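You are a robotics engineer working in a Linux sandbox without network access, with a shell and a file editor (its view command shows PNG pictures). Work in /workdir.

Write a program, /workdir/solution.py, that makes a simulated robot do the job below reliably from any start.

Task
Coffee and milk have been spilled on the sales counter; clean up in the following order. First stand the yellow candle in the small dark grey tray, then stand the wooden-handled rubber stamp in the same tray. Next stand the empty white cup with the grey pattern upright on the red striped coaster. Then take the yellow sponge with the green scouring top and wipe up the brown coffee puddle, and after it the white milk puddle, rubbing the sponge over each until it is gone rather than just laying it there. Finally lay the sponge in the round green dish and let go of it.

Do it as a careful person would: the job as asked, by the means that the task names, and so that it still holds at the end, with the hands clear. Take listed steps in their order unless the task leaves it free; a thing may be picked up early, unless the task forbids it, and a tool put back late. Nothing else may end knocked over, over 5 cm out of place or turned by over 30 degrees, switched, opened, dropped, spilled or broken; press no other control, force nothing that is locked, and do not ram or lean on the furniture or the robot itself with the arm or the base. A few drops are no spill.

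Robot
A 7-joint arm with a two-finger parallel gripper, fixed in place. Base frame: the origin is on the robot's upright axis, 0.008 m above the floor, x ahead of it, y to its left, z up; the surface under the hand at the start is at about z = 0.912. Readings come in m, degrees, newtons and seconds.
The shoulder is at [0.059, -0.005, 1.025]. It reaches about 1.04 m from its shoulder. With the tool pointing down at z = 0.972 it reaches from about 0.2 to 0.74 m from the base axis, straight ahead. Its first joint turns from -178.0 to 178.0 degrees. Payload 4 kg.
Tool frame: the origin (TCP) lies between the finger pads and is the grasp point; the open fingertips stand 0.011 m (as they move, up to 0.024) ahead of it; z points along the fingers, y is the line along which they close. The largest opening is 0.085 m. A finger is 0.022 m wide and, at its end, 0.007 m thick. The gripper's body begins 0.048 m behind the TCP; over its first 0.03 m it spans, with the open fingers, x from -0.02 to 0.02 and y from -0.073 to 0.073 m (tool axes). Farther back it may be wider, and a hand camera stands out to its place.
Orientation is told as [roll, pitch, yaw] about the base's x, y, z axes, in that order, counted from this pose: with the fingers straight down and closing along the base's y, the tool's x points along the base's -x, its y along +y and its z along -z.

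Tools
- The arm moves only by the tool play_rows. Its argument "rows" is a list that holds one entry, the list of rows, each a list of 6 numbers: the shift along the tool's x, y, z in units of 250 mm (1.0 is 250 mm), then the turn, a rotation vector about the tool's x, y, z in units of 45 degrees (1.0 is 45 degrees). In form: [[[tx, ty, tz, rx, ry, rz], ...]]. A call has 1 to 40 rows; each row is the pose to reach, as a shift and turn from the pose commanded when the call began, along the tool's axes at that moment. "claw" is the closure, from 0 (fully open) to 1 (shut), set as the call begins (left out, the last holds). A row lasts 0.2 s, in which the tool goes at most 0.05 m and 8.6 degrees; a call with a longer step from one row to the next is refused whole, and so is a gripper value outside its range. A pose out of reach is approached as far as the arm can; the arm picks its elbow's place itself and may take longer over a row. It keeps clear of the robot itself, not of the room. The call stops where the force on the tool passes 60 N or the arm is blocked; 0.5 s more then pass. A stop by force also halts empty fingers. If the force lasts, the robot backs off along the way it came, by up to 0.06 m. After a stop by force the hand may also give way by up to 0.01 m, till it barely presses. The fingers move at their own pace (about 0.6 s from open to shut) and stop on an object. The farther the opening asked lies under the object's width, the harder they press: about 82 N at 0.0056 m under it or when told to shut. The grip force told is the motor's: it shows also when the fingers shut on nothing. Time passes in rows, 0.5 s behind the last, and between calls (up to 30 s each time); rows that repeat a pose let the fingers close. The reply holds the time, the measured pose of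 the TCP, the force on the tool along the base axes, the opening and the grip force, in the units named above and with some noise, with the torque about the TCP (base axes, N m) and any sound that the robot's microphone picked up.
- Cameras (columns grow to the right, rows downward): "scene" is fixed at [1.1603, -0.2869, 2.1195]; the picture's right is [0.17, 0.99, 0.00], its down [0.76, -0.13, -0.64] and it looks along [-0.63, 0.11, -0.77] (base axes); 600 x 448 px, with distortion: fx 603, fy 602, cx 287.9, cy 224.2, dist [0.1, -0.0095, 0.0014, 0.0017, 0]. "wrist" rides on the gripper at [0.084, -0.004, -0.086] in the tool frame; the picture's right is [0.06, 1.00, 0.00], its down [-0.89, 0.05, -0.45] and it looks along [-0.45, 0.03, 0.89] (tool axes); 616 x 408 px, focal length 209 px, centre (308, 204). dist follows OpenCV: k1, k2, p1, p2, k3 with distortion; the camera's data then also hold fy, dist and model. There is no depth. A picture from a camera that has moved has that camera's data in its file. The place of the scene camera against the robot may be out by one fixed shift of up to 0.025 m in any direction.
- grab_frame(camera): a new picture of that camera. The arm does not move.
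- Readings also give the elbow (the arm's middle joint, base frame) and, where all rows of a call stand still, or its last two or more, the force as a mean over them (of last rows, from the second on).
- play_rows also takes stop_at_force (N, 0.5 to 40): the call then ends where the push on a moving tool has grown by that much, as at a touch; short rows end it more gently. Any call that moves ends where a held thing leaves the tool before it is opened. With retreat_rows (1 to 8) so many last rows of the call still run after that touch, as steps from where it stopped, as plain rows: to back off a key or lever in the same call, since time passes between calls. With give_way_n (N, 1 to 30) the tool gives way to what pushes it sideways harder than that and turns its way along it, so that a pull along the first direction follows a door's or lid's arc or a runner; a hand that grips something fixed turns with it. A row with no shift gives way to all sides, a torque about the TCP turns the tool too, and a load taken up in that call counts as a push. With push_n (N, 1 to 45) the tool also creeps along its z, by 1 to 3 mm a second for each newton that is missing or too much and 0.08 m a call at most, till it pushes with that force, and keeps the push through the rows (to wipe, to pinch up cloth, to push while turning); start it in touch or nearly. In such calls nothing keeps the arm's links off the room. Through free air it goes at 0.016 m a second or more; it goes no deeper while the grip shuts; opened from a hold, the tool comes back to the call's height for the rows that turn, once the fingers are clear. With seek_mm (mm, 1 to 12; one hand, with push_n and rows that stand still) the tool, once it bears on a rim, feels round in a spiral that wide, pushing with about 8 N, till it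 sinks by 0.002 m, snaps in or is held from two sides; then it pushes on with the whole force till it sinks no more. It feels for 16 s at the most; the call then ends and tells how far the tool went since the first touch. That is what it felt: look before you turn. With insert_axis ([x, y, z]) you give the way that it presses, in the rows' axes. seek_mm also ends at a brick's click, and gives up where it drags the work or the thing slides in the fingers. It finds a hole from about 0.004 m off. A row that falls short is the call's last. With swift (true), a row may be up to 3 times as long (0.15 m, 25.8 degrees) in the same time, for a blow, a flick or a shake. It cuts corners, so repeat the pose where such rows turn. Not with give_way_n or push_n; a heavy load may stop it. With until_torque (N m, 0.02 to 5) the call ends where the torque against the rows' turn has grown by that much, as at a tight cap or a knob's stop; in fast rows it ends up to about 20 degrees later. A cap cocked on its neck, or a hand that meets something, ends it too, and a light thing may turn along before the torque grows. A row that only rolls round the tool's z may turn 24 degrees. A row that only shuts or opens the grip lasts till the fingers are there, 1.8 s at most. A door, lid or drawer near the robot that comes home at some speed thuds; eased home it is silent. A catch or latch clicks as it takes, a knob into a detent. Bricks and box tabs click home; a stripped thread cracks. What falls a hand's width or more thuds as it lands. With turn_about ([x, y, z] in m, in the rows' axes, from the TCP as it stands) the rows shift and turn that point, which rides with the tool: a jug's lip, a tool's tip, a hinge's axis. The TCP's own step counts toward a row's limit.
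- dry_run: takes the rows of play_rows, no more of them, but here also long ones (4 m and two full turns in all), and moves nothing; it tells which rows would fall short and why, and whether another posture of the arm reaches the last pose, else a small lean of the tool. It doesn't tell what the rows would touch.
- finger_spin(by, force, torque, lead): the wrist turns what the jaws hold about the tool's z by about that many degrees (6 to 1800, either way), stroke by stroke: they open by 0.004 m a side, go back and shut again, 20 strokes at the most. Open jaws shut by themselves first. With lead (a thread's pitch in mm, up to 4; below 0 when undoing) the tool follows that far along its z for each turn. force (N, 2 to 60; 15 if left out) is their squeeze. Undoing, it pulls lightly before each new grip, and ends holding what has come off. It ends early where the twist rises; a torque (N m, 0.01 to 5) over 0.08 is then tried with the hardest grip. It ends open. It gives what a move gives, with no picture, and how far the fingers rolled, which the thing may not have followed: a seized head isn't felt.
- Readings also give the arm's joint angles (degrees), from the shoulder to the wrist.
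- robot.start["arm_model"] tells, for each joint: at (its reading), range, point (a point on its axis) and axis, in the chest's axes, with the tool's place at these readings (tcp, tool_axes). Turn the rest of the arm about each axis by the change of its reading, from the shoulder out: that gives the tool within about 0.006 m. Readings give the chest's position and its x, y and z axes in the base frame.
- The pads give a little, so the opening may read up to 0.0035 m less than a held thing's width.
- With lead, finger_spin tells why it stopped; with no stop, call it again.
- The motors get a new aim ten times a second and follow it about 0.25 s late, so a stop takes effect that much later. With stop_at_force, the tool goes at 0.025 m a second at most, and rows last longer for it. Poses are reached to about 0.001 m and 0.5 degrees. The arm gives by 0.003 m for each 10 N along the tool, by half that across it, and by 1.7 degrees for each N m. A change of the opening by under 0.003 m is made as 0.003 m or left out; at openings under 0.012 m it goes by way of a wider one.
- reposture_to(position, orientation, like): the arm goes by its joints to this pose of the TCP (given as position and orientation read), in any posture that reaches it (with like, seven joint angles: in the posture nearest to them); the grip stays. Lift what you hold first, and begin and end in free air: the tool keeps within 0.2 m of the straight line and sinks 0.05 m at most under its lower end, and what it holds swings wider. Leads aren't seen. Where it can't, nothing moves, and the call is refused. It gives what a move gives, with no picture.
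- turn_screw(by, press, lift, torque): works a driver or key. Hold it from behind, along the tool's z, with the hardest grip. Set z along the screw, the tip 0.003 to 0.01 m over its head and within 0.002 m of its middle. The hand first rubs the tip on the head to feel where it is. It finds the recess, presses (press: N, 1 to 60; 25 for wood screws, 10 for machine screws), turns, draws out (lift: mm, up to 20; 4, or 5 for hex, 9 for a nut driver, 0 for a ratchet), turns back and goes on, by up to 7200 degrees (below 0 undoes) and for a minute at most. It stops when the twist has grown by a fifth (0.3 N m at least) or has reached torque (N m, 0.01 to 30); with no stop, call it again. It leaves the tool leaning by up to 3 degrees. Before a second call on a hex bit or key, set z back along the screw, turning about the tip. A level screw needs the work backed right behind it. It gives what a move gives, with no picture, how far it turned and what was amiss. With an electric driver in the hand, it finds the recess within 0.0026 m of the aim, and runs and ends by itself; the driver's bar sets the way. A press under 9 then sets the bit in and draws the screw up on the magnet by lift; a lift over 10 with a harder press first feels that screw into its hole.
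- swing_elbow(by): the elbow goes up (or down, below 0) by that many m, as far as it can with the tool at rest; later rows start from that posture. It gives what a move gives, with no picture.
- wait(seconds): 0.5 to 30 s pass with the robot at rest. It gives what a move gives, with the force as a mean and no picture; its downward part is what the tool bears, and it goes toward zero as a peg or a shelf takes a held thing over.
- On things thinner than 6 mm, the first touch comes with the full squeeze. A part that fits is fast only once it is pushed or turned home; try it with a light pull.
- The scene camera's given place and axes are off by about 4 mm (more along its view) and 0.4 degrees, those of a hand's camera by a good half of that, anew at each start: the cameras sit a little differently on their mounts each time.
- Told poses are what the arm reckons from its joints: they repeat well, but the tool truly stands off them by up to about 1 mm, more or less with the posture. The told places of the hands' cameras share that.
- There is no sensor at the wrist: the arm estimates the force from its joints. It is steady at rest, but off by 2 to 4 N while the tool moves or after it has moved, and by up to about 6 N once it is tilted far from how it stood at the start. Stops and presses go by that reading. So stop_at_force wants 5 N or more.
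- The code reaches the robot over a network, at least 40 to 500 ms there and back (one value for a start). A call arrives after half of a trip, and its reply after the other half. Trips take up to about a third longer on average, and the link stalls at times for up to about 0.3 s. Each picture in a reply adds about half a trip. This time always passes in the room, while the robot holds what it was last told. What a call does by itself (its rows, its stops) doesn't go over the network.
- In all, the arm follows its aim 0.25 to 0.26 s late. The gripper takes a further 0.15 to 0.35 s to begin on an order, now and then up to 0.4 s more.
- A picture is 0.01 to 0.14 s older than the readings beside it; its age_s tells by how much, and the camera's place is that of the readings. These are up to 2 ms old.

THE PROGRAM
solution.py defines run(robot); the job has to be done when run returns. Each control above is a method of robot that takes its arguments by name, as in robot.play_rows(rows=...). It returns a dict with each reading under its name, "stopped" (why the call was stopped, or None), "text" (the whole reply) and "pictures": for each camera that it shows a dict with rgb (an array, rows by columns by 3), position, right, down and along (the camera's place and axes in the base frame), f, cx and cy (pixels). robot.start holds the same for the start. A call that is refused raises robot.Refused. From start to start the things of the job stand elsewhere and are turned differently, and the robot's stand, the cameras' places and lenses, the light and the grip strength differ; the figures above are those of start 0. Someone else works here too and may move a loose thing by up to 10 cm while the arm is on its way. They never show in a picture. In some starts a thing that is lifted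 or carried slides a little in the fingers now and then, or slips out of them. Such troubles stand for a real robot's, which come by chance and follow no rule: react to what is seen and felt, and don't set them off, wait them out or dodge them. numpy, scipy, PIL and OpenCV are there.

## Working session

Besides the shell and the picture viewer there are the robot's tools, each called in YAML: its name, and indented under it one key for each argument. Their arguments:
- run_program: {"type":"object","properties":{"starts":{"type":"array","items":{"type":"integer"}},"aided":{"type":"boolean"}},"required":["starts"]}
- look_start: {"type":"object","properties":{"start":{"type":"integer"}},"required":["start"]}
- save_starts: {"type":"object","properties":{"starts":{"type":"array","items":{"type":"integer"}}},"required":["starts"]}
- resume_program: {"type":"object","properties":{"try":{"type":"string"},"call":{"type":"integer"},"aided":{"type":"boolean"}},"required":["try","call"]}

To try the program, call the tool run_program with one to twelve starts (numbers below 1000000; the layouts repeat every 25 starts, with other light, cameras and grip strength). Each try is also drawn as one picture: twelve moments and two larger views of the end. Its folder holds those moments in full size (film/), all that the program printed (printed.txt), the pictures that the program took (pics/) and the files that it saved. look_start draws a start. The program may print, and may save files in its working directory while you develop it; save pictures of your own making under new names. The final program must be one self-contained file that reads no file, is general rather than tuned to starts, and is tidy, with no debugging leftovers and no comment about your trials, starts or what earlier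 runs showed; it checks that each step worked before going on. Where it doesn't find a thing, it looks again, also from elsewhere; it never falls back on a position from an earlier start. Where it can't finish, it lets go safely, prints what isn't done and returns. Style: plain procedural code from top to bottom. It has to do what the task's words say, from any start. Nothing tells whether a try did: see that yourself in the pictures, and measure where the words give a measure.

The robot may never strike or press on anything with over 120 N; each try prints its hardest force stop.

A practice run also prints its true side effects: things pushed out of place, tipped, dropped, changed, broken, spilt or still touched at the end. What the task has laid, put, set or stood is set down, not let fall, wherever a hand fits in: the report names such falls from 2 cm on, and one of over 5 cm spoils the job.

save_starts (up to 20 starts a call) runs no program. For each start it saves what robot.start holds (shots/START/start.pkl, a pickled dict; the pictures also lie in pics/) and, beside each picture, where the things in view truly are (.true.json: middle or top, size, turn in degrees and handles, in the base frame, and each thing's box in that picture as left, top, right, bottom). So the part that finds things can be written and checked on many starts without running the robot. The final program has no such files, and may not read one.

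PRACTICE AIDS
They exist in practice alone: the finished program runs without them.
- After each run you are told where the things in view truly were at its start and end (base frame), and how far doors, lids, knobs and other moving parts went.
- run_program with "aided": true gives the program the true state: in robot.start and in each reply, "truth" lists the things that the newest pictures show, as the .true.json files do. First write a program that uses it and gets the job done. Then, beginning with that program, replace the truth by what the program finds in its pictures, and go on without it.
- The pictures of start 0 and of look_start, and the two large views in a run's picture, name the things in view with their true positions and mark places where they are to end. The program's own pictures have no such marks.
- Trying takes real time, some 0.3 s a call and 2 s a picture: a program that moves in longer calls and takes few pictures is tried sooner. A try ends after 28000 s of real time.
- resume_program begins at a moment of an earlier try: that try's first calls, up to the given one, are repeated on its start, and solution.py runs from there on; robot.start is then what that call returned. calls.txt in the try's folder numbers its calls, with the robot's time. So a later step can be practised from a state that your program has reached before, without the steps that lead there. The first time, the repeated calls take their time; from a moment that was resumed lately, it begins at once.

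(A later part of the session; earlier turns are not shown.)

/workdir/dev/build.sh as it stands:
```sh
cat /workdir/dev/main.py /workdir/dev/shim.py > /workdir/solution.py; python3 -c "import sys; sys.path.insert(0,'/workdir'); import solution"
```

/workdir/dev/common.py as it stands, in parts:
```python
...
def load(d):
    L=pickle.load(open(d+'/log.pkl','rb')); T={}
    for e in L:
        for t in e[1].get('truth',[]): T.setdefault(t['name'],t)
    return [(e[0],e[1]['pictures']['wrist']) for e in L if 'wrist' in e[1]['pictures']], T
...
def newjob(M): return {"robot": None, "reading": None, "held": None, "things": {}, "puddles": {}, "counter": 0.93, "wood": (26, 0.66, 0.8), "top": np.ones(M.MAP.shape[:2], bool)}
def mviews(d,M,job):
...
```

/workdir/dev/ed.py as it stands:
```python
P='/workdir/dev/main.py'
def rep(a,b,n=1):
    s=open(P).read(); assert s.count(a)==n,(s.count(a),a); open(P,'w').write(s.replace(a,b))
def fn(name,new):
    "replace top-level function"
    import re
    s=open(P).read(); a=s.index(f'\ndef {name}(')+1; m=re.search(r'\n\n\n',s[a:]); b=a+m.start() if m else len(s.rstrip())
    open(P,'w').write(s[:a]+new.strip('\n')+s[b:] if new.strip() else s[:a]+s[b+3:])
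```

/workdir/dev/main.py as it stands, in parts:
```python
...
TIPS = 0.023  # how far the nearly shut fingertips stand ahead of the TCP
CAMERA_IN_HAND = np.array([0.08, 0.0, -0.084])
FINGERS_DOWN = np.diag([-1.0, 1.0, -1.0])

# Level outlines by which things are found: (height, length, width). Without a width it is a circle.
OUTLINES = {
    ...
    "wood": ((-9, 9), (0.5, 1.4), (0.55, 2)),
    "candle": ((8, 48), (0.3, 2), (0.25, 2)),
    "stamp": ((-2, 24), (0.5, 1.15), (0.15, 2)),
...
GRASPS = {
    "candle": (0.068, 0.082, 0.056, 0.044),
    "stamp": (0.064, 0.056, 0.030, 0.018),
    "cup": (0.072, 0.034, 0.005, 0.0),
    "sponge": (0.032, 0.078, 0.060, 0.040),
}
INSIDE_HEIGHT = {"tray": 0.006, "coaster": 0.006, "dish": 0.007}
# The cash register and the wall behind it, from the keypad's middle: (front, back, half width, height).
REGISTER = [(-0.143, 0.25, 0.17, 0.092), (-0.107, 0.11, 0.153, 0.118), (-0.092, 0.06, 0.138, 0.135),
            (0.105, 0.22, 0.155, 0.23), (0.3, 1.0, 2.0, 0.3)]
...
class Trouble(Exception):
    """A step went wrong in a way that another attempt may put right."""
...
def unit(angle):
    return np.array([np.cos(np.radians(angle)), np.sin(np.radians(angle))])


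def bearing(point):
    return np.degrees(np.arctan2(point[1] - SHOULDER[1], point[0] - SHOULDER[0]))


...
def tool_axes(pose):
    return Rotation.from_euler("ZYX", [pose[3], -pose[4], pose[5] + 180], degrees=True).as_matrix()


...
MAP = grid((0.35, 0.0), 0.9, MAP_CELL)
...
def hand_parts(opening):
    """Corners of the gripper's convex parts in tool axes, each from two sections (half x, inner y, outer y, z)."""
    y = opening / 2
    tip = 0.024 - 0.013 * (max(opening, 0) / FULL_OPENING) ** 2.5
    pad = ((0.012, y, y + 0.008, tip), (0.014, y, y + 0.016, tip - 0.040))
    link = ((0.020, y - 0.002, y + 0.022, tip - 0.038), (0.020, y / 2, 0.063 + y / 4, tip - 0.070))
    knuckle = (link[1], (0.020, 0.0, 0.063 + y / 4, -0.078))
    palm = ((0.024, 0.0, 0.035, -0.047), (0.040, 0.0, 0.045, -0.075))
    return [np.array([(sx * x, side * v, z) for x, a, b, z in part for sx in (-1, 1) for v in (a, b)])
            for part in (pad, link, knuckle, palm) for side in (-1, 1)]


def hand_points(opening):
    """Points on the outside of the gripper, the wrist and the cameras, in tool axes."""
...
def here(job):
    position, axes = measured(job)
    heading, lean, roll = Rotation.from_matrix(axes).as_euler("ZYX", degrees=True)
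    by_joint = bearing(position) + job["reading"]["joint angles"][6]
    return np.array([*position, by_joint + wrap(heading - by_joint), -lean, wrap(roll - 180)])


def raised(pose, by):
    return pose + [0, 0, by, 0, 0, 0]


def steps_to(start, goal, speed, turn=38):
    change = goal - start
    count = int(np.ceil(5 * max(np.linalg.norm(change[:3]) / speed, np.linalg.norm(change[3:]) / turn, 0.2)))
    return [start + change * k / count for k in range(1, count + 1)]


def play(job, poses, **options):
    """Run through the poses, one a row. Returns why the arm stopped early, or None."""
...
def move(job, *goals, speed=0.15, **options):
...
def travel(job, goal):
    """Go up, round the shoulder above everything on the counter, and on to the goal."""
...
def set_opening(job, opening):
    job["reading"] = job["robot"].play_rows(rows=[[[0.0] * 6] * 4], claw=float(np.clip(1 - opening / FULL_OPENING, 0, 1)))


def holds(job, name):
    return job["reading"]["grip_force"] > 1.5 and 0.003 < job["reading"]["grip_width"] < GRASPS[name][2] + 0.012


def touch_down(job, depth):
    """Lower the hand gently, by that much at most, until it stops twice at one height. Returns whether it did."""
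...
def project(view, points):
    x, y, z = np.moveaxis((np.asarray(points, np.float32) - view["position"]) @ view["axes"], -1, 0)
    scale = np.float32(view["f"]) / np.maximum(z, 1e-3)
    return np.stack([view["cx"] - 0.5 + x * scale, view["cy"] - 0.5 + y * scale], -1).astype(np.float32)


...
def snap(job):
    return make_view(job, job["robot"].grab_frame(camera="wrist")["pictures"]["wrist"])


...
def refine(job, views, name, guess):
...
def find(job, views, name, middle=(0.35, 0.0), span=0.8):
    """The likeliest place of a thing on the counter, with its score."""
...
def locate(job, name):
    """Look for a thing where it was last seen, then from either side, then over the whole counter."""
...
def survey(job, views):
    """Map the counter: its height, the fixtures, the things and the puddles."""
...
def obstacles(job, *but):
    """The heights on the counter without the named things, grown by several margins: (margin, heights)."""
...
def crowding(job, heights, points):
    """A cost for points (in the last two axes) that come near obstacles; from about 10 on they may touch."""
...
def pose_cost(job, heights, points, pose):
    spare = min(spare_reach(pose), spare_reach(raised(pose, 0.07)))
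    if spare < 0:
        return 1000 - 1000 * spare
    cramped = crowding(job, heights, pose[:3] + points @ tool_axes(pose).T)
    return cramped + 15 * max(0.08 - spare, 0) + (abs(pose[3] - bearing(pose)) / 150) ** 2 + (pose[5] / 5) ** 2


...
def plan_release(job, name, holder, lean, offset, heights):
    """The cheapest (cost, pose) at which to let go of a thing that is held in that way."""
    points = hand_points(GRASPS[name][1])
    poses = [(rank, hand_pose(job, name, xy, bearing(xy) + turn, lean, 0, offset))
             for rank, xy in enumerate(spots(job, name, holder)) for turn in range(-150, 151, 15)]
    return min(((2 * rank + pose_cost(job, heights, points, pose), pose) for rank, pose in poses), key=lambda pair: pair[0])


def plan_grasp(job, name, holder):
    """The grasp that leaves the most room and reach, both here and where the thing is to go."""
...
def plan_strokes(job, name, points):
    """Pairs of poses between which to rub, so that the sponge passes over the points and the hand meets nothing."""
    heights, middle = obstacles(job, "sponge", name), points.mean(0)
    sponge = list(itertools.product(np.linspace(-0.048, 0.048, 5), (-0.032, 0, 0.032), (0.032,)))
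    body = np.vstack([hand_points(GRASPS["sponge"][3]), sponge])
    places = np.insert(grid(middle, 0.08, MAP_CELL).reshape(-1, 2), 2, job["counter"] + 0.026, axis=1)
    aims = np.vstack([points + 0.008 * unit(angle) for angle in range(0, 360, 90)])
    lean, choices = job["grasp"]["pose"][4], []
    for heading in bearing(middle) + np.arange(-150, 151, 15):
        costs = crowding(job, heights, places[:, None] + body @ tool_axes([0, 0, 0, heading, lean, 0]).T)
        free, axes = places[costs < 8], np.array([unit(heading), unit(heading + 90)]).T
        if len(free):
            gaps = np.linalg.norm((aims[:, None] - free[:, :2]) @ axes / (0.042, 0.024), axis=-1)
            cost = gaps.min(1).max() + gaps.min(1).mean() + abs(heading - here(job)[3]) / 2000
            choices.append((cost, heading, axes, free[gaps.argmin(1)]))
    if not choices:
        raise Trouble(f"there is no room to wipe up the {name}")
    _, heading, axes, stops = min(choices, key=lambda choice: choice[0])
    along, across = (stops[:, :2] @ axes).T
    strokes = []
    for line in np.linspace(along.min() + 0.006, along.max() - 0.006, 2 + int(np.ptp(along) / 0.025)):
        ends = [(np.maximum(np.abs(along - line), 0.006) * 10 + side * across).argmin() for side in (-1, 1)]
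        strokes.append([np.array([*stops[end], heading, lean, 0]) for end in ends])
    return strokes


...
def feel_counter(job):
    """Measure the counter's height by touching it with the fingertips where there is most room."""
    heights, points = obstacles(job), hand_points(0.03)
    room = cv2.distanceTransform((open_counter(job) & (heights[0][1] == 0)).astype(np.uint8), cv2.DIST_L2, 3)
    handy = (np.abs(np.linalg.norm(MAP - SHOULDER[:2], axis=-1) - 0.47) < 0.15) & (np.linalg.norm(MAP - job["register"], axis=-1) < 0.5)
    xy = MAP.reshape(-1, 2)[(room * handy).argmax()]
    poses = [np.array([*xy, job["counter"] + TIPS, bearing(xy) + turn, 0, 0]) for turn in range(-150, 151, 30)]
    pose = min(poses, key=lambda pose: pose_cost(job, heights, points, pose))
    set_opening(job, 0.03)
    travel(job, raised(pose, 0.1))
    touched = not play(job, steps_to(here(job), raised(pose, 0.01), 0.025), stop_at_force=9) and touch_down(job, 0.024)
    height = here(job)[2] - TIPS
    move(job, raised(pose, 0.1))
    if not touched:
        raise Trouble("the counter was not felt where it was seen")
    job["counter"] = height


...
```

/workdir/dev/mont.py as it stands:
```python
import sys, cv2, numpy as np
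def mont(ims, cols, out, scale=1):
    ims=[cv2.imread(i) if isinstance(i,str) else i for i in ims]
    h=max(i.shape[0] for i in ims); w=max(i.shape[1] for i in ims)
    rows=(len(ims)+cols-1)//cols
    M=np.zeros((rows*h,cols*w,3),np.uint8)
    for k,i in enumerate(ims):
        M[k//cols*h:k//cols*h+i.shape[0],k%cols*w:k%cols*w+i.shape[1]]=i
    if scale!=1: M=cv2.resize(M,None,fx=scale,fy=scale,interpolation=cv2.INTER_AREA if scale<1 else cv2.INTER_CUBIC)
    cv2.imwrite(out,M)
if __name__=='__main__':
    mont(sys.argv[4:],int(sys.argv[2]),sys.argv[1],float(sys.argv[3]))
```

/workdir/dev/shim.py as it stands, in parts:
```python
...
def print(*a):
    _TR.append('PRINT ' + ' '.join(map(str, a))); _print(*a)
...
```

View /workdir/runs/012_start0/film.png

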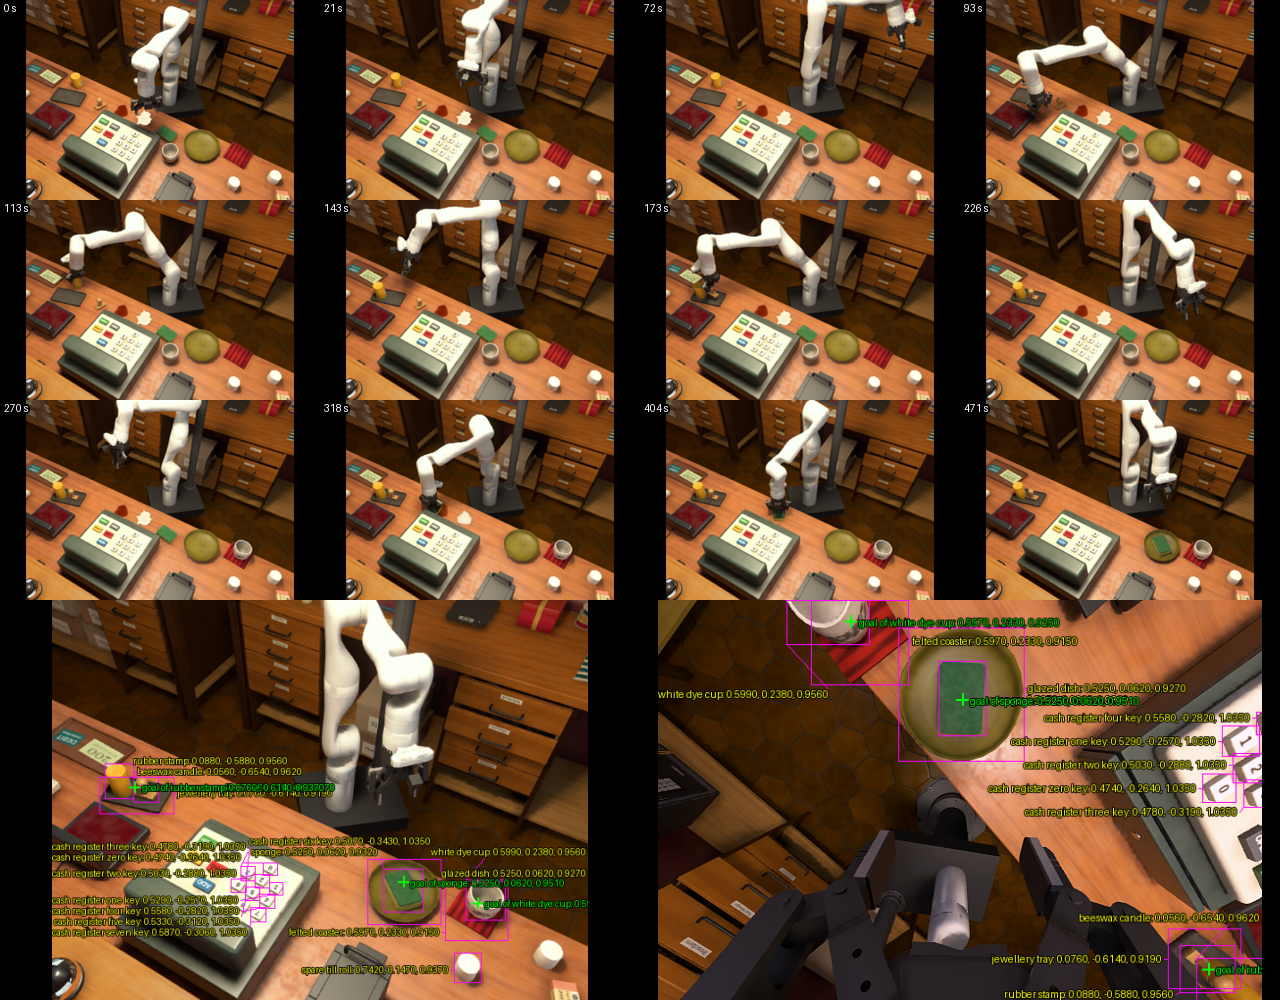

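```bash
cd /workdir; grep -h "counter_height\|residue" runs/012_start*/trace.txt; for s in 0 1 16; do grep -m2 "stop_at_force=6" runs/012_start$s/trace.txt | tail -n1| cut -c1-100; done; grep "candle" runs/012_start1/trace.txt | cut -c1-130; grep -m1 -B1 -A7 "plan_grasp sponge" runs/012_start16/trace.txt | cut -c1-150; grep -B1 "met some" -B2 runs/012_start16/trace.txt | grep stop_at | cut -c1-110
cat > dev/show.py <<'E'
import sys,pickle
sys.path.insert(0,'/workdir/dev')
from mont import mont
import cv2
ims=[]
for a in sys.argv[3:]:
    d,c=a.split(':'); L=pickle.load(open('/workdir/runs/'+d+'/rec.pkl','rb'))
    for i in c.split(','):
        im=list(L[int(i)][2]['pictures'].values())[0]['rgb'][...,::-1].copy(); cv2.putText(im,d+':'+i,(4,400),0,.6,(0,255,0),2); ims.append(im)
mont(ims,int(sys.argv[1]),'/workdir/dev/a.png',float(sys.argv[2]))
E
python3 dev/show.py 3 0.7 012_start1:$(grep -B1 "refine candle" runs/012_start1/trace.txt | grep grab | cut -d' ' -f1 | paste -sd,) 012_start16:$(grep -B1 " sponge ->" runs/012_start16/trace.txt | grep grab | head -2| cut -d' ' -f1 | paste -sd,)
```

```text
   counter_height  -> 0.910
   residue coffee -> []
   residue milk -> []
   counter_height  -> 0.923
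   counter_height  -> 0.927
30 play {stop_at_force=6} t91.8 [0.265,-0.515,0.936] [0,0,22] F[-0.8,-0.5,0.8] w0.0304 g0.1 stopped 
30 play {stop_at_force=6} t79.2 [0.44,-0.235,0.949] [0,0,88] F[0.0,-1.9,0.1] w0.0296 g0.0 stopped in
30 play {stop_at_force=6} t80.3 [0.25,-0.586,0.951] [0,0,168] F[-1.6,-0.1,2.3] w0.0308 g0.1 stopped 
   find candle -> {xy=[0.574, -0.231] yaw=0.000 scale=1.000 score=0.593}
   find candle -> {xy=[0.572, -0.233] yaw=0.000 scale=1.000 score=0.571}
   plan_grasp candle tray -> {cost=0.428 pose=[0.572, -0.233, 0.994, -84.402, 10.0, 0.0] offset=[0.0, 0.0]}
   refine candle -> {xy=[0.564, -0.241] yaw=0.000 scale=1.000 score=0.000}
PRINT Trouble: the candle is no longer where it was.
   find candle -> {xy=[0.526, -0.273] yaw=0.000 scale=1.000 score=0.593}
   find candle -> {xy=[0.526, -0.274] yaw=0.000 scale=1.000 score=0.600}
   plan_grasp candle tray -> {cost=0.134 pose=[0.526, -0.274, 0.994, -70.419, 10.0, 0.0] offset=[0.0, 0.0]}
   refine candle -> {xy=[0.525, -0.276] yaw=0.000 scale=1.000 score=0.043}
PRINT Trouble: the candle is no longer where it was.
   find candle -> {xy=[0.526, -0.274] yaw=0.000 scale=1.000 score=0.599}
   plan_grasp candle tray -> {cost=0.134 pose=[0.526, -0.274, 0.994, -70.419, 10.0, 0.0] offset=[0.0, 0.0]}
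   refine candle -> {xy=[0.525, -0.276] yaw=0.000 scale=1.000 score=0.050}
PRINT Trouble: the candle is no longer where it was.
PRINT Not done: stand the candle in the tray.
   find sponge -> {xy=[0.466, -0.196] yaw=47.000 scale=1.000 score=0.504}
   plan_grasp sponge dish -> {cost=12.782 pose=[0.463, -0.193, 0.96, 47.0, 0.0, -10.0] offset=[0.0, 0.0]}
111 play {} t234.4 [0.463,-0.193,1.03] [10,0,-133] F[-0.1,0.5,0.7] w0.0339 g0.1  
112 grab {camera=wrist}
   refine sponge -> {xy=[0.47, -0.196] yaw=48.500 scale=1.000 score=0.421}
113 play {claw=0.082} t236.9 [0.463,-0.194,1.03] [10,0,-133] F[0.0,0.6,0.5] w0.0784 g0.0  
114 play {stop_at_force=9} t240.4 [0.465,-0.192,0.974] [10,0,-133] F[0.0,-0.3,0.5] w0.0784 g0.0 stopped in row 15: the force on the tool changed by as
115 play {} t241.4 [0.464,-0.194,1.023] [10,0,-133] F[-0.1,-0.2,-0.9] w0.0784 g0.0  
PRINT Trouble: the hand met something on its way down to the sponge.
114 play {stop_at_force=9} t240.4 [0.465,-0.192,0.974] [10,0,-133] F[0.0,-0.3,0.5] w0.0784 g0.0 stopped in row
125 play {stop_at_force=9} t258.5 [0.466,-0.193,0.974] [10,0,-133] F[-0.7,0.9,0.9] w0.0784 g0.0 stopped in row
136 play {stop_at_force=9} t276.6 [0.465,-0.194,0.974] [10,0,-133] F[-0.5,-0.2,0.6] w0.0784 g0.1 stopped in ro
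```

View /workdir/dev/a.png

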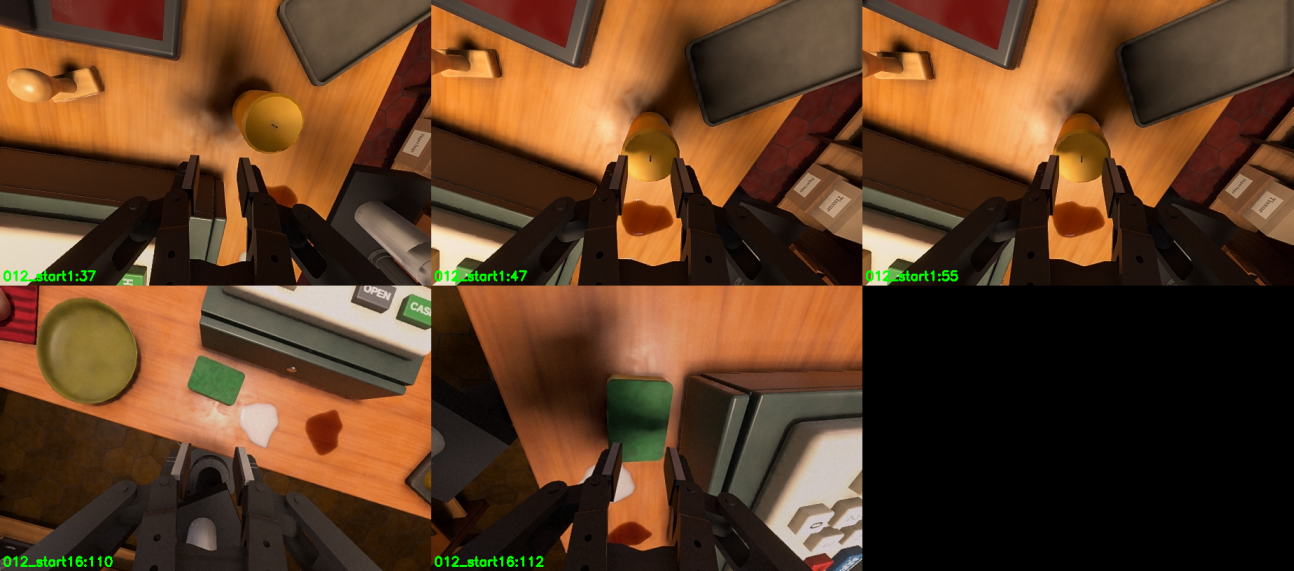

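```bash
cd /workdir/dev; cat >> common.py <<'E'
def getjob(d,M):
    import os
    job=newjob(M); job['fixtures']=np.zeros(M.MAP.shape[:2],np.float32); V=mviews(d,M,job)
    if os.path.exists(d+'/job2.pkl'): return pickle.load(open(d+'/job2.pkl','rb')),V
    M.survey(job,[v for v in V if v['tag']=='survey']); pickle.dump(job,open(d+'/job2.pkl','wb')); return job,V
E
cat > t10.py <<'E'
from common import *
import main as M, json
d='/workdir/runs/012_start16'
job,V=getjob(d,M); k=M.find(dict(job,top=np.ones_like(job['top'])),V[:11],'keypad'); print(k)
inw=k['yaw']-90; n,t=np.append(M.unit(inw),0),np.append(M.unit(inw+90),0); o=np.append(k['xy'],.929)
print('tcp depth',(np.array([.465,-.192,.974])-o)@n,(np.array([.465,-.192,.974])-o)@t)
ims=[]
for v in V:
    if v['call'] in (110,112):
        im=cv2.resize(v['rgb'][...,::-1].copy(),None,fx=2,fy=2); im=(255*(im/255)**.7).astype(np.uint8)
        for f,b,w,h in M.REGISTER[:2]:
            for z,c in ((0,(0,255,0)),(h,(255,255,0))):
                if z==0 and f>-.12: continue
                q=M.project(v,[o+n*(f+.08)+t*w+[0,0,z],o+n*f+t*w+[0,0,z],o+n*f-t*.0+[0,0,z]])*2+.5
                cv2.polylines(im,[q.astype(np.int32)],False,c,1)
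        ims.append(im[:560,400:1100])
mont(ims,2,'a.png')
job,V=getjob('/workdir/runs/012_start1',M)
v=[v for v in V if v['call']==47][0]; c=M.project(v,[.526,-.274,.925+.089]).astype(int); print([v['tone'][c[1]+a,c[0]+b].round(2) for a,b in((0,10),(-20,0),(20,0))])
E
python3 t10.py
```

```text
{'xy': array([ 0.55400002, -0.417     ]), 'yaw': np.float64(51.0), 'scale': 1.0, 'score': np.float64(0.5654668211936951)}
tcp depth -0.2107630914191607 0.11884831058573371
[array([6.  , 1.19, 0.59], dtype=float32), array([6.73, 1.28, 0.45], dtype=float32), array([6.17, 1.03, 0.92], dtype=float32)]
```

View /workdir/dev/a.png

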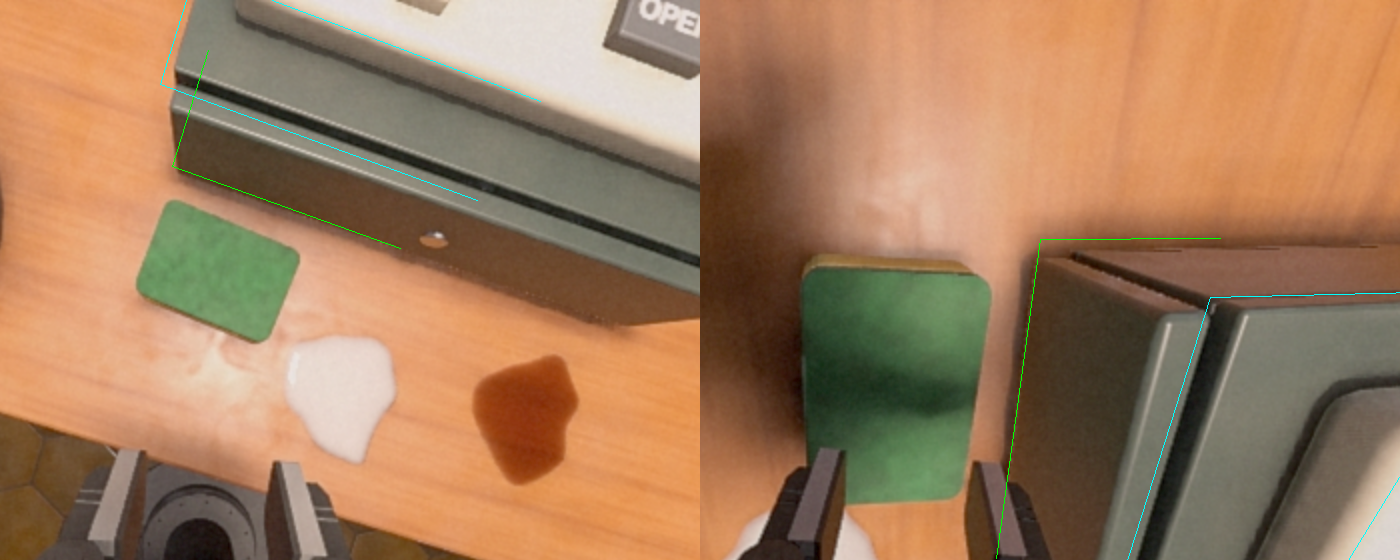

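```bash
cd /workdir/dev; cat > t11.py <<'E'
from common import *
import main as M
job,V=getjob('/workdir/runs/012_start16',M); V=[v for v in V if v['call'] in (110,112)]
inw=-39; n,t=np.append(M.unit(inw),0),np.append(M.unit(inw+90),0); o=np.array([.554,-.417,.929])
for name,a,b in (('drawer top',(172,105),(1165,318)),('drawer bottom',(175,165),(1040,256)),('body top',(178,68),(1247,312)),('sponge',(170,198),(995,276)),('sponge2',(133,290),(802,266))):
    A=np.zeros((3,3)); y=np.zeros(3)
    for v,p in zip(V,(np.array(a)/2+[200,0],(np.array(b)-[700,0])/2+[200,0])):
        d=v['axes']@[(p[0]-v['cx'])/v['f'],(p[1]-v['cy'])/v['f'],1]; d/=np.linalg.norm(d); Q=np.eye(3)-np.outer(d,d); A+=Q; y+=Q@v['position']
    x=np.linalg.solve(A,y)-o; print(name,(np.array([n,t,[0,0,1]])@x).round(4))
E
python3 t11.py; grep -h -A12 '"cash drawer"' ../shots/16/pics/000_wrist.true.json ../shots/1/pics/000_scene.true.json | tr -d ' \n' | cut -c1-100; python3 - <<'E'
import json
for s in (1,7,17):
    j=json.load(open(f'/workdir/shots/{s}/pics/000_scene.true.json'))
    j=j if isinstance(j,list) else j['things']
    print([t for t in j if t['name'] in('cash drawer',)])
print([t for t in j if t['name'] in('sponge','rubber stamp','white dye cup','beeswax candle')])
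E
```

```text
drawer top [-0.1464  0.1635  0.0843]
drawer bottom [-0.1473  0.1662  0.0134]
body top [-0.1303  0.1655  0.0891]
sponge [-0.1698  0.1613  0.024 ]
sponge2 [-0.2338  0.1657  0.0253]
{"time_s":0.0,"things":[{"name":"beeswaxcandle","centre":[0.572,-0.231,0.97],"size":[0.056,0.056,0.0
[{'name': 'cash drawer', 'centre': [0.681, 0.005, 0.961], 'handles': [[0.552, 0.006, 0.975]], 'moves': 'slides', 'axis': [-1.0, 0.01, 0.0], 'now': 0.0, 'shut_open': [0.0, 0.2], 'box': [246, 167, 351, 254]}]
[]
[]
[{'name': 'beeswax candle', 'centre': [0.619, -0.235, 0.972], 'size': [0.056, 0.056, 0.09], 'yaw': 111.0, 'tilt': 0, 'foot_top_z': [0.927, 1.017], 'box': [376, 310, 413, 362]}, {'name': 'rubber stamp', 'centre': [0.637, -0.064, 0.966], 'size': [0.062, 0.032, 0.078], 'yaw': -35.0, 'tilt': 0, 'foot_top_z': [0.927, 1.005], 'handles': [[0.637, -0.064, 0.987]], 'box': [397, 255, 428, 292]}, {'name': 'white dye cup', 'centre': [0.342, 0.364, 0.964], 'size': [0.078, 0.078, 0.075], 'yaw': -121.0, 'tilt': 0, 'foot_top_z': [0.927, 1.002], 'box': [316, 116, 344, 145]}, {'name': 'sponge', 'centre': [0.25, 0.197, 0.943], 'corners': [[0.278, 0.15, 0.944], [0.282, 0.24, 0.956], [0.222, 0.243, 0.93], [0.218, 0.153, 0.93]], 'top_z': 0.958, 'box': [264, 153, 298, 187]}]
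```

```bash
cd /workdir/dev; python3 - <<'E'
from ed import *
rep('REGISTER = [(-0.143, 0.25, 0.17, 0.092)','REGISTER = [(-0.149, 0.25, 0.17, 0.09)')
rep('link = ((0.020, y - 0.002, y + 0.022, tip - 0.038)','link = ((0.020, y - 0.002, y + 0.027, tip - 0.038)')
rep('"candle": ((8, 48)','"candle": ((4, 48)')
E
cat > exp.py <<'E'
def run(robot):
    job = {"robot": robot, "reading": robot.start, "held": None, "things": {}, "puddles": {}, "counter": 0.929,
           "wood": (26, 0.66, 0.8), "top": np.ones(MAP.shape[:2], bool), "fixtures": np.zeros(MAP.shape[:2], np.float32)}
    job['things']['sponge']={'xy':np.array([.469,-.198]),'yaw':48,'scale':1}
    p=np.array([.469+.002,-.198+.002,.929+.032,138,0,0])
    set_opening(job,.085)
    move(job,raised(here(job),.08),raised(p,.14),raised(p,.03))
    print(job['reading']['joint angles'],here(job))
    print(play(job,steps_to(here(job),p,.01),stop_at_force=14))
    snap(job); robot.grab_frame(camera='scene')
    set_opening(job,.072)
    move(job,raised(p,.02),speed=.05); snap(job); robot.grab_frame(camera='scene')
    move(job,p,speed=.03); set_opening(job,.085); move(job,raised(p,.05),speed=.03); snap(job); robot.grab_frame(camera='scene')
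    set_opening(job,.04)
    touch_down(job,.05)
    q=here(job); q[:2]+=.035*unit(138)
    move(job,q,speed=.02); move(job,raised(q,.06)); snap(job)
E
cat main.py exp.py shim.py > ../solution.py
```

```text
(no output)
```

resume_program:
  try: "012_start16"
  call: 111

```text
start 16: the program crashed; ended at 248 s after 7 calls; force stops 0; side effects: counter sponge was laid on the spill, not wiped over it; picture: runs/013_start16/film.png
truly, at the start (base frame, m): beeswax candle middle [0.264, -0.479, 0.973], turned 116.0 degrees; jewellery tray middle [0.128, -0.623, 0.937], turned -61.0 degrees; rubber stamp middle [0.326, -0.538, 0.967], turned 147.0 degrees; white dye cup middle [0.622, -0.171, 0.966], turned 132.0 degrees; felted coaster middle [0.732, 0.125, 0.931], turned -118.0 degrees; sponge middle [0.469, -0.198, 0.945]; glazed dish middle [0.598, 0.003, 0.944], turned 159.0 degrees; cash register open key middle [0.481, -0.413, 1.052], slid to -0.0 (shut 0.0, open 0.006); cash register cash key middle [0.44, -0.463, 1.052], slid to -0.0 (shut 0.0, open 0.006); cash register zero key middle [0.538, -0.318, 1.052], slid to -0.0 (shut 0.0, open 0.006); cash register three key middle [0.543, -0.373, 1.052], slid to -0.0 (shut 0.0, open 0.006); cash register two key middle [0.568, -0.341, 1.052], slid to -0.0 (shut 0.0, open 0.006); cash register void key middle [0.52, -0.444, 1.052], slid to -0.0 (shut 0.0, open 0.006); cash register card key middle [0.48, -0.495, 1.052], slid to -0.0 (shut 0.0, open 0.006); cash register one key middle [0.593, -0.31, 1.052], slid to -0.0 (shut 0.0, open 0.006); cash register six key middle [0.573, -0.396, 1.052], slid to -0.0 (shut 0.0, open 0.006)
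truly, at the end (base frame, m): beeswax candle middle [0.104, -0.577, 0.979], turned 57.0 degrees; jewellery tray middle [0.128, -0.623, 0.937], turned -61.0 degrees; rubber stamp middle [0.148, -0.657, 0.973], turned 178.0 degrees; white dye cup middle [0.739, 0.133, 0.972], turned -178.0 degrees; felted coaster middle [0.734, 0.124, 0.931], turned -118.0 degrees; sponge middle [0.468, -0.198, 0.945]; glazed dish middle [0.598, 0.003, 0.944], turned 159.0 degrees; cash register zero key middle [0.538, -0.318, 1.052], slid to -0.0 (shut 0.0, open 0.006); cash register one key middle [0.593, -0.31, 1.052], slid to -0.0 (shut 0.0, open 0.006); cash register two key middle [0.568, -0.341, 1.052], slid to -0.0 (shut 0.0, open 0.006); cash register three key middle [0.543, -0.373, 1.052], slid to -0.0 (shut 0.0, open 0.006); cash register four key middle [0.623, -0.334, 1.052], slid to -0.0 (shut 0.0, open 0.006); cash drawer middle [0.539, -0.408, 0.964], slid to 0.0 (shut 0.0, open 0.2); cash register five key middle [0.598, -0.365, 1.052], slid to -0.0 (shut 0.0, open 0.006); cash register open key middle [0.481, -0.413, 1.052], slid to -0.0 (shut 0.0, open 0.006); cash register six key middle [0.573, -0.396, 1.052], slid to -0.0 (shut 0.0, open 0.006)
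truly, parts that move: cash register open key slides from 0 (shut) to 6 (open) mm: -0 at the start, -0 to -0 on the way, -0 at the end; cash register cash key slides from 0 (shut) to 6 (open) mm: -0 at the start, -0 to -0 on the way, -0 at the end; cash register zero key slides from 0 (shut) to 6 (open) mm: -0 at the start, -0 to -0 on the way, -0 at the end; cash register three key slides from 0 (shut) to 6 (open) mm: -0 at the start, -0 to -0 on the way, -0 at the end; cash register two key slides from 0 (shut) to 6 (open) mm: -0 at the start, -0 to -0 on the way, -0 at the end; cash register void key slides from 0 (shut) to 6 (open) mm: -0 at the start, -0 to -0 on the way, -0 at the end; cash register card key slides from 0 (shut) to 6 (open) mm: -0 at the start, -0 to -0 on the way, -0 at the end; cash register one key slides from 0 (shut) to 6 (open) mm: -0 at the start, -0 to -0 on the way, -0 at the end
[-58.5, 32.0, -53.1, 87.2, 26.0, 73.9, 140.5] [ 4.70900000e-01 -1.95900000e-01  9.90700000e-01  1.38200000e+02
 -1.27222187e-14 -1.00000000e-01]
None
Traceback (most recent call last):
  File "solution.py", line 944, in run
    try: _run(rec)
         ~~~~^^^^^
  File "solution.py", line 896, in run
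    move(job,raised(p,.02),speed=.05); snap(job); robot.grab_frame(camera='scene')
    ~~~~^^^^^^^^^^^^^^^^^^^^^^^^^^^^^
  File "solution.py", line 203, in move
    raise Trouble(f"the arm stopped: {stopped}")
<run_path>.Trouble: the arm stopped: stopped in row 2: the held thing left the tool; the commanded pose is now the measured one
```

```bash
cd /workdir; d=$(ls runs | tail -n1); echo $d; cut -c1-140 runs/$d/trace.txt; python3 dev/show.py 4 0.5 $d:$(grep "grab" runs/$d/trace.txt | cut -d' ' -f1 | paste -sd,)
```

```text
013_start16
1 play {claw=0.000} t236.4 [0.463,-0.193,1.03] [10,0,-133] F[0.0,0.7,0.4] w0.085 g0.1  
2 play {} t240.9 [0.471,-0.196,0.991] [0,0,-42] F[-1.0,0.0,1.3] w0.085 g0.1  
PRINT [-58.5, 32.0, -53.1, 87.2, 26.0, 73.9, 140.5] [ 4.70900000e-01 -1.95900000e-01  9.90700000e-01  1.38200000e+02
 -1.27222187e-14 -1.00000000e-01]
3 play {stop_at_force=14} t244.5 [0.471,-0.196,0.963] [0,0,-42] F[-0.4,-0.7,5.2] w0.085 g0.3  
PRINT None
4 grab {camera=wrist}
5 grab {camera=scene}
6 play {claw=0.153} t246.7 [0.472,-0.196,0.965] [0,0,-42] F[-0.7,-0.6,7.7] w0.0722 g6.3  
7 play {} t247.9 [0.47,-0.197,0.976] [0,0,-42] F[0.2,-0.2,-0.4] w0.0714 g0.0 stopped in row 2: the held thing left the tool; the commanded p
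```

View /workdir/dev/a.png

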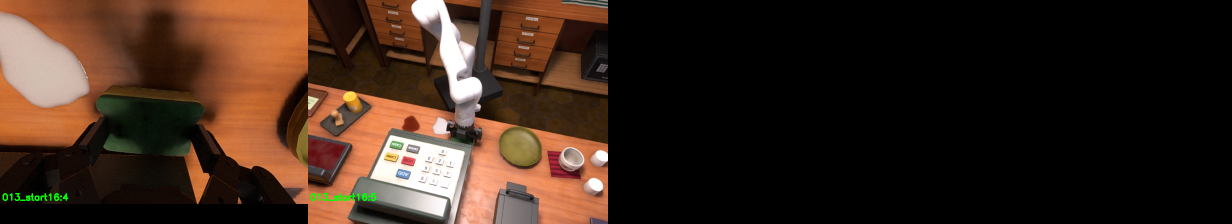

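```bash
cd /workdir/dev; cat > exp.py <<'E'
def run(robot):
    job = {"robot": robot, "reading": robot.start, "held": None, "things": {}, "puddles": {}, "counter": 0.929,
           "wood": (26, 0.66, 0.8), "top": np.ones(MAP.shape[:2], bool), "fixtures": np.zeros(MAP.shape[:2], np.float32)}
    job['things']['sponge']={'xy':np.array([.469,-.198]),'yaw':48,'scale':1}
    p=np.array([.469+.002,-.198+.002,.929+.032,138,0,0])
    set_opening(job,.04)
    move(job,raised(here(job),.08),raised(p,.14),raised(p,.06))
    for mode in range(4):
        s=find(job,[snap(job)],'sponge',p[:2],.06); print(s['xy'].round(3),s['yaw'])
        if mode==3: break
        p[:2]=s['xy']; move(job,raised(p,.035))
        if mode==0: touch_down(job,.04)
        else: move(job,raised(p,.015 if mode==1 else .004),speed=.02)
        q=here(job); q[:2]+=.02*unit(138)
        move(job,q,speed=.02); move(job,raised(q,.05))
E
cat main.py exp.py shim.py > ../solution.py
```

```text
(no output)
```

resume_program:
  try: "012_start16"
  call: 111

```text
start 16: the program ran to its end; ended at 265 s after 20 calls; force stops 0; side effects: counter sponge was laid on the spill, not wiped over it; picture: runs/014_start16/film.png
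truly, at the start (base frame, m): beeswax candle middle [0.264, -0.479, 0.973], turned 116.0 degrees; jewellery tray middle [0.128, -0.623, 0.937], turned -61.0 degrees; rubber stamp middle [0.326, -0.538, 0.967], turned 147.0 degrees; white dye cup middle [0.622, -0.171, 0.966], turned 132.0 degrees; felted coaster middle [0.732, 0.125, 0.931], turned -118.0 degrees; sponge middle [0.469, -0.198, 0.945]; glazed dish middle [0.598, 0.003, 0.944], turned 159.0 degrees; cash register open key middle [0.481, -0.413, 1.052], slid to -0.0 (shut 0.0, open 0.006); cash register cash key middle [0.44, -0.463, 1.052], slid to -0.0 (shut 0.0, open 0.006); cash register zero key middle [0.538, -0.318, 1.052], slid to -0.0 (shut 0.0, open 0.006); cash register three key middle [0.543, -0.373, 1.052], slid to -0.0 (shut 0.0, open 0.006); cash register two key middle [0.568, -0.341, 1.052], slid to -0.0 (shut 0.0, open 0.006); cash register void key middle [0.52, -0.444, 1.052], slid to -0.0 (shut 0.0, open 0.006); cash register card key middle [0.48, -0.495, 1.052], slid to -0.0 (shut 0.0, open 0.006); cash register one key middle [0.593, -0.31, 1.052], slid to -0.0 (shut 0.0, open 0.006); cash register six key middle [0.573, -0.396, 1.052], slid to -0.0 (shut 0.0, open 0.006)
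truly, at the end (base frame, m): beeswax candle middle [0.104, -0.577, 0.979], turned 57.0 degrees; jewellery tray middle [0.128, -0.623, 0.937], turned -61.0 degrees; rubber stamp middle [0.148, -0.657, 0.973], turned 178.0 degrees; white dye cup middle [0.739, 0.133, 0.972], turned -178.0 degrees; felted coaster middle [0.734, 0.124, 0.931], turned -118.0 degrees; sponge middle [0.445, -0.177, 0.945]; glazed dish middle [0.598, 0.003, 0.944], turned 159.0 degrees; cash register zero key middle [0.538, -0.318, 1.052], slid to -0.0 (shut 0.0, open 0.006); cash register one key middle [0.593, -0.31, 1.052], slid to -0.0 (shut 0.0, open 0.006); cash register two key middle [0.568, -0.341, 1.052], slid to -0.0 (shut 0.0, open 0.006); cash register three key middle [0.543, -0.373, 1.052], slid to -0.0 (shut 0.0, open 0.006); cash register four key middle [0.623, -0.334, 1.052], slid to -0.0 (shut 0.0, open 0.006); cash register open key middle [0.481, -0.413, 1.052], slid to -0.0 (shut 0.0, open 0.006); cash register five key middle [0.598, -0.365, 1.052], slid to -0.0 (shut 0.0, open 0.006); cash drawer middle [0.539, -0.408, 0.964], slid to 0.0 (shut 0.0, open 0.2); cash register six key middle [0.573, -0.396, 1.052], slid to -0.0 (shut 0.0, open 0.006)
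truly, parts that move: cash register open key slides from 0 (shut) to 6 (open) mm: -0 at the start, -0 to -0 on the way, -0 at the end; cash register cash key slides from 0 (shut) to 6 (open) mm: -0 at the start, -0 to -0 on the way, -0 at the end; cash register zero key slides from 0 (shut) to 6 (open) mm: -0 at the start, -0 to -0 on the way, -0 at the end; cash register three key slides from 0 (shut) to 6 (open) mm: -0 at the start, -0 to -0 on the way, -0 at the end; cash register two key slides from 0 (shut) to 6 (open) mm: -0 at the start, -0 to -0 on the way, -0 at the end; cash register void key slides from 0 (shut) to 6 (open) mm: -0 at the start, -0 to -0 on the way, -0 at the end; cash register card key slides from 0 (shut) to 6 (open) mm: -0 at the start, -0 to -0 on the way, -0 at the end; cash register one key slides from 0 (shut) to 6 (open) mm: -0 at the start, -0 to -0 on the way, -0 at the end
[ 0.467 -0.196] 48.5
[ 0.453 -0.184] 47.0
[ 0.457 -0.186] 51.5
[ 0.443 -0.174] 48.5
```

```bash
cd /workdir; d=$(ls runs | tail -n1); echo $d; grep play runs/$d/trace.txt | cut -c1-110
```

```text
014_start16
1 play {claw=0.529} t236.2 [0.463,-0.193,1.031] [10,0,-133] F[0.0,0.6,0.5] w0.0402 g0.1  
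2 play {} t240.6 [0.471,-0.196,1.02] [0,0,-42] F[0.3,-0.4,1.7] w0.0402 g0.0  
4 play {} t242.2 [0.466,-0.196,0.997] [0,0,-42] F[0.8,0.5,0.8] w0.0402 g0.1  
5 play {stop_at_force=6} t245.9 [0.468,-0.196,0.98] [0,0,-42] F[-0.5,-0.4,3.9] w0.0402 g0.5 stopped in row 16:
6 play {stop_at_force=6} t248.0 [0.467,-0.196,0.978] [0,0,-42] F[-0.4,0.3,6.4] w0.0402 g0.2 stopped in row 8: 
7 play {stop_at_force=6} t250.0 [0.468,-0.196,0.977] [0,0,-42] F[-0.7,0.8,7.0] w0.0402 g0.8 stopped in row 7: 
8 play {} t251.6 [0.454,-0.185,0.977] [0,-1,-42] F[3.5,-2.7,7.2] w0.0402 g0.3  
9 play {} t252.5 [0.451,-0.182,1.022] [0,1,-42] F[0.1,-0.7,0.1] w0.0402 g0.2  
11 play {} t254.1 [0.453,-0.184,0.996] [0,0,-42] F[-0.7,0.0,0.5] w0.0402 g0.1  
12 play {} t255.9 [0.454,-0.184,0.979] [0,0,-42] F[-2.3,-0.2,6.5] w0.0402 g0.9  
13 play {} t257.4 [0.44,-0.172,0.979] [0,-1,-42] F[2.4,-3.4,6.8] w0.0402 g0.5  
14 play {} t258.4 [0.436,-0.168,1.026] [0,0,-42] F[-0.7,0.1,-0.2] w0.0402 g0.1  
16 play {} t260.6 [0.458,-0.187,0.995] [0,0,-42] F[0.2,1.0,0.4] w0.0402 g0.1  
17 play {} t262.8 [0.458,-0.186,0.972] [0,0,-42] F[-1.1,0.5,14.6] w0.0406 g1.7  
18 play {} t264.3 [0.446,-0.174,0.972] [0,-1,-42] F[3.5,-3.7,14.0] w0.0406 g1.7  
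19 play {} t265.3 [0.44,-0.171,1.016] [0,0,-42] F[0.1,-0.1,-0.3] w0.0402 g0.0  
```

```bash
cd /workdir/dev; python3 - <<'E'
from ed import *
fn('pick_up','''
def slide_sponge(job):
    """With the fingertips on its top, slide the sponge to where there is more room to take it."""
    sponge, heights = job["things"]["sponge"], obstacles(job, "sponge")
    body = np.vstack([hand_points(GRASPS["sponge"][1]), SPONGE_SOLE]) @ tool_axes([0, 0, 0, sponge["yaw"], 0, 0]).T
    body = body[body[:, 2] < 0.06] + [*sponge["xy"], job["counter"] + 0.026]
    shift = min((np.append(0.035 * unit(a), 0) for a in range(0, 360, 15)), key=lambda by: crowding(job, heights, body + by))
    poses = [np.array([*sponge["xy"], job["counter"] + TIPS + 0.021, bearing(sponge["xy"]) + turn, 0, 0]) for turn in TURNS]
    pose = min(poses, key=lambda pose: pose_cost(job, heights, hand_points(0.03), pose))
    set_opening(job, 0.03)
    travel(job, raised(pose, 0.06))
    if not play(job, steps_to(here(job), pose, 0.02), stop_at_force=22):
        play(job, steps_to(here(job), here(job) + [*shift, 0, 0, 0], 0.02), stop_at_force=18)
    move(job, raised(here(job), 0.06), speed=0.06)


def approach(job, name, holder):
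    """Bring the open hand over a thing, and make sure from close by that it is still there."""
    before = np.inf
    for attempt in range(7):
        thing = locate(job, name)
        job["grasp"] = grasp = plan_grasp(job, name, holder)
        if name == "sponge" and grasp["cost"] > 7 and attempt < 3:
            slide_sponge(job)
            continue
        set_opening(job, GRASPS[name][1])
        travel(job, raised(grasp["pose"], 0.07))
        close = refine(job, [snap(job)], name, thing)
        if close["score"] > 0.15 and np.linalg.norm(close["xy"] - thing["xy"]) < 0.008:
            grasp["pose"][:2] += (close["xy"] - thing["xy"]) / 2
            return
        if np.linalg.norm(thing["xy"] - before) < 0.005:
            return
        before = thing["xy"]
    raise Trouble(f"the {name} does not stay where it was seen")


def pick_up(job, name, holder):
    _, opening, _, asked = GRASPS[name]
    approach(job, name, holder)
    if play(job, steps_to(here(job), job["grasp"]["pose"], 0.025), stop_at_force=9):
        move(job, raised(here(job), 0.05))
        raise Trouble(f"the hand met something on its way down to the {name}")
    set_opening(job, asked)
    if not holds(job, name):
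        set_opening(job, opening)
        move(job, raised(here(job), 0.06))
        raise Trouble(f"the fingers missed the {name}")
    job["held"] = name
''')
rep('''    sponge = list(itertools.product(np.linspace(-0.048, 0.048, 5), (-0.032, 0, 0.032), (0.032,)))
    body = np.vstack([hand_points(GRASPS["sponge"][3]), sponge])''','''    body = np.vstack([hand_points(GRASPS["sponge"][3]), SPONGE_SOLE])''')
rep('''INSIDE_HEIGHT = {''','''SPONGE_SOLE = np.array(list(itertools.product(np.linspace(-0.048, 0.048, 5), (-0.032, 0, 0.032), (0.032,))))
INSIDE_HEIGHT = {''')
rep('''FINGERS_DOWN = np.diag([-1.0, 1.0, -1.0])
''','''FINGERS_DOWN = np.diag([-1.0, 1.0, -1.0])
TURNS = np.arange(-150, 151, 15)  # headings to choose from, counted from the bearing
''')
rep('for turn in range(-150, 151, 15)]','for turn in TURNS]')
rep('for turn in range(-150, 151, 30)]','for turn in TURNS]')
rep('bearing(middle) + np.arange(-150, 151, 15)','bearing(middle) + TURNS')
E
sh build.sh
```

```text
(no output)
```

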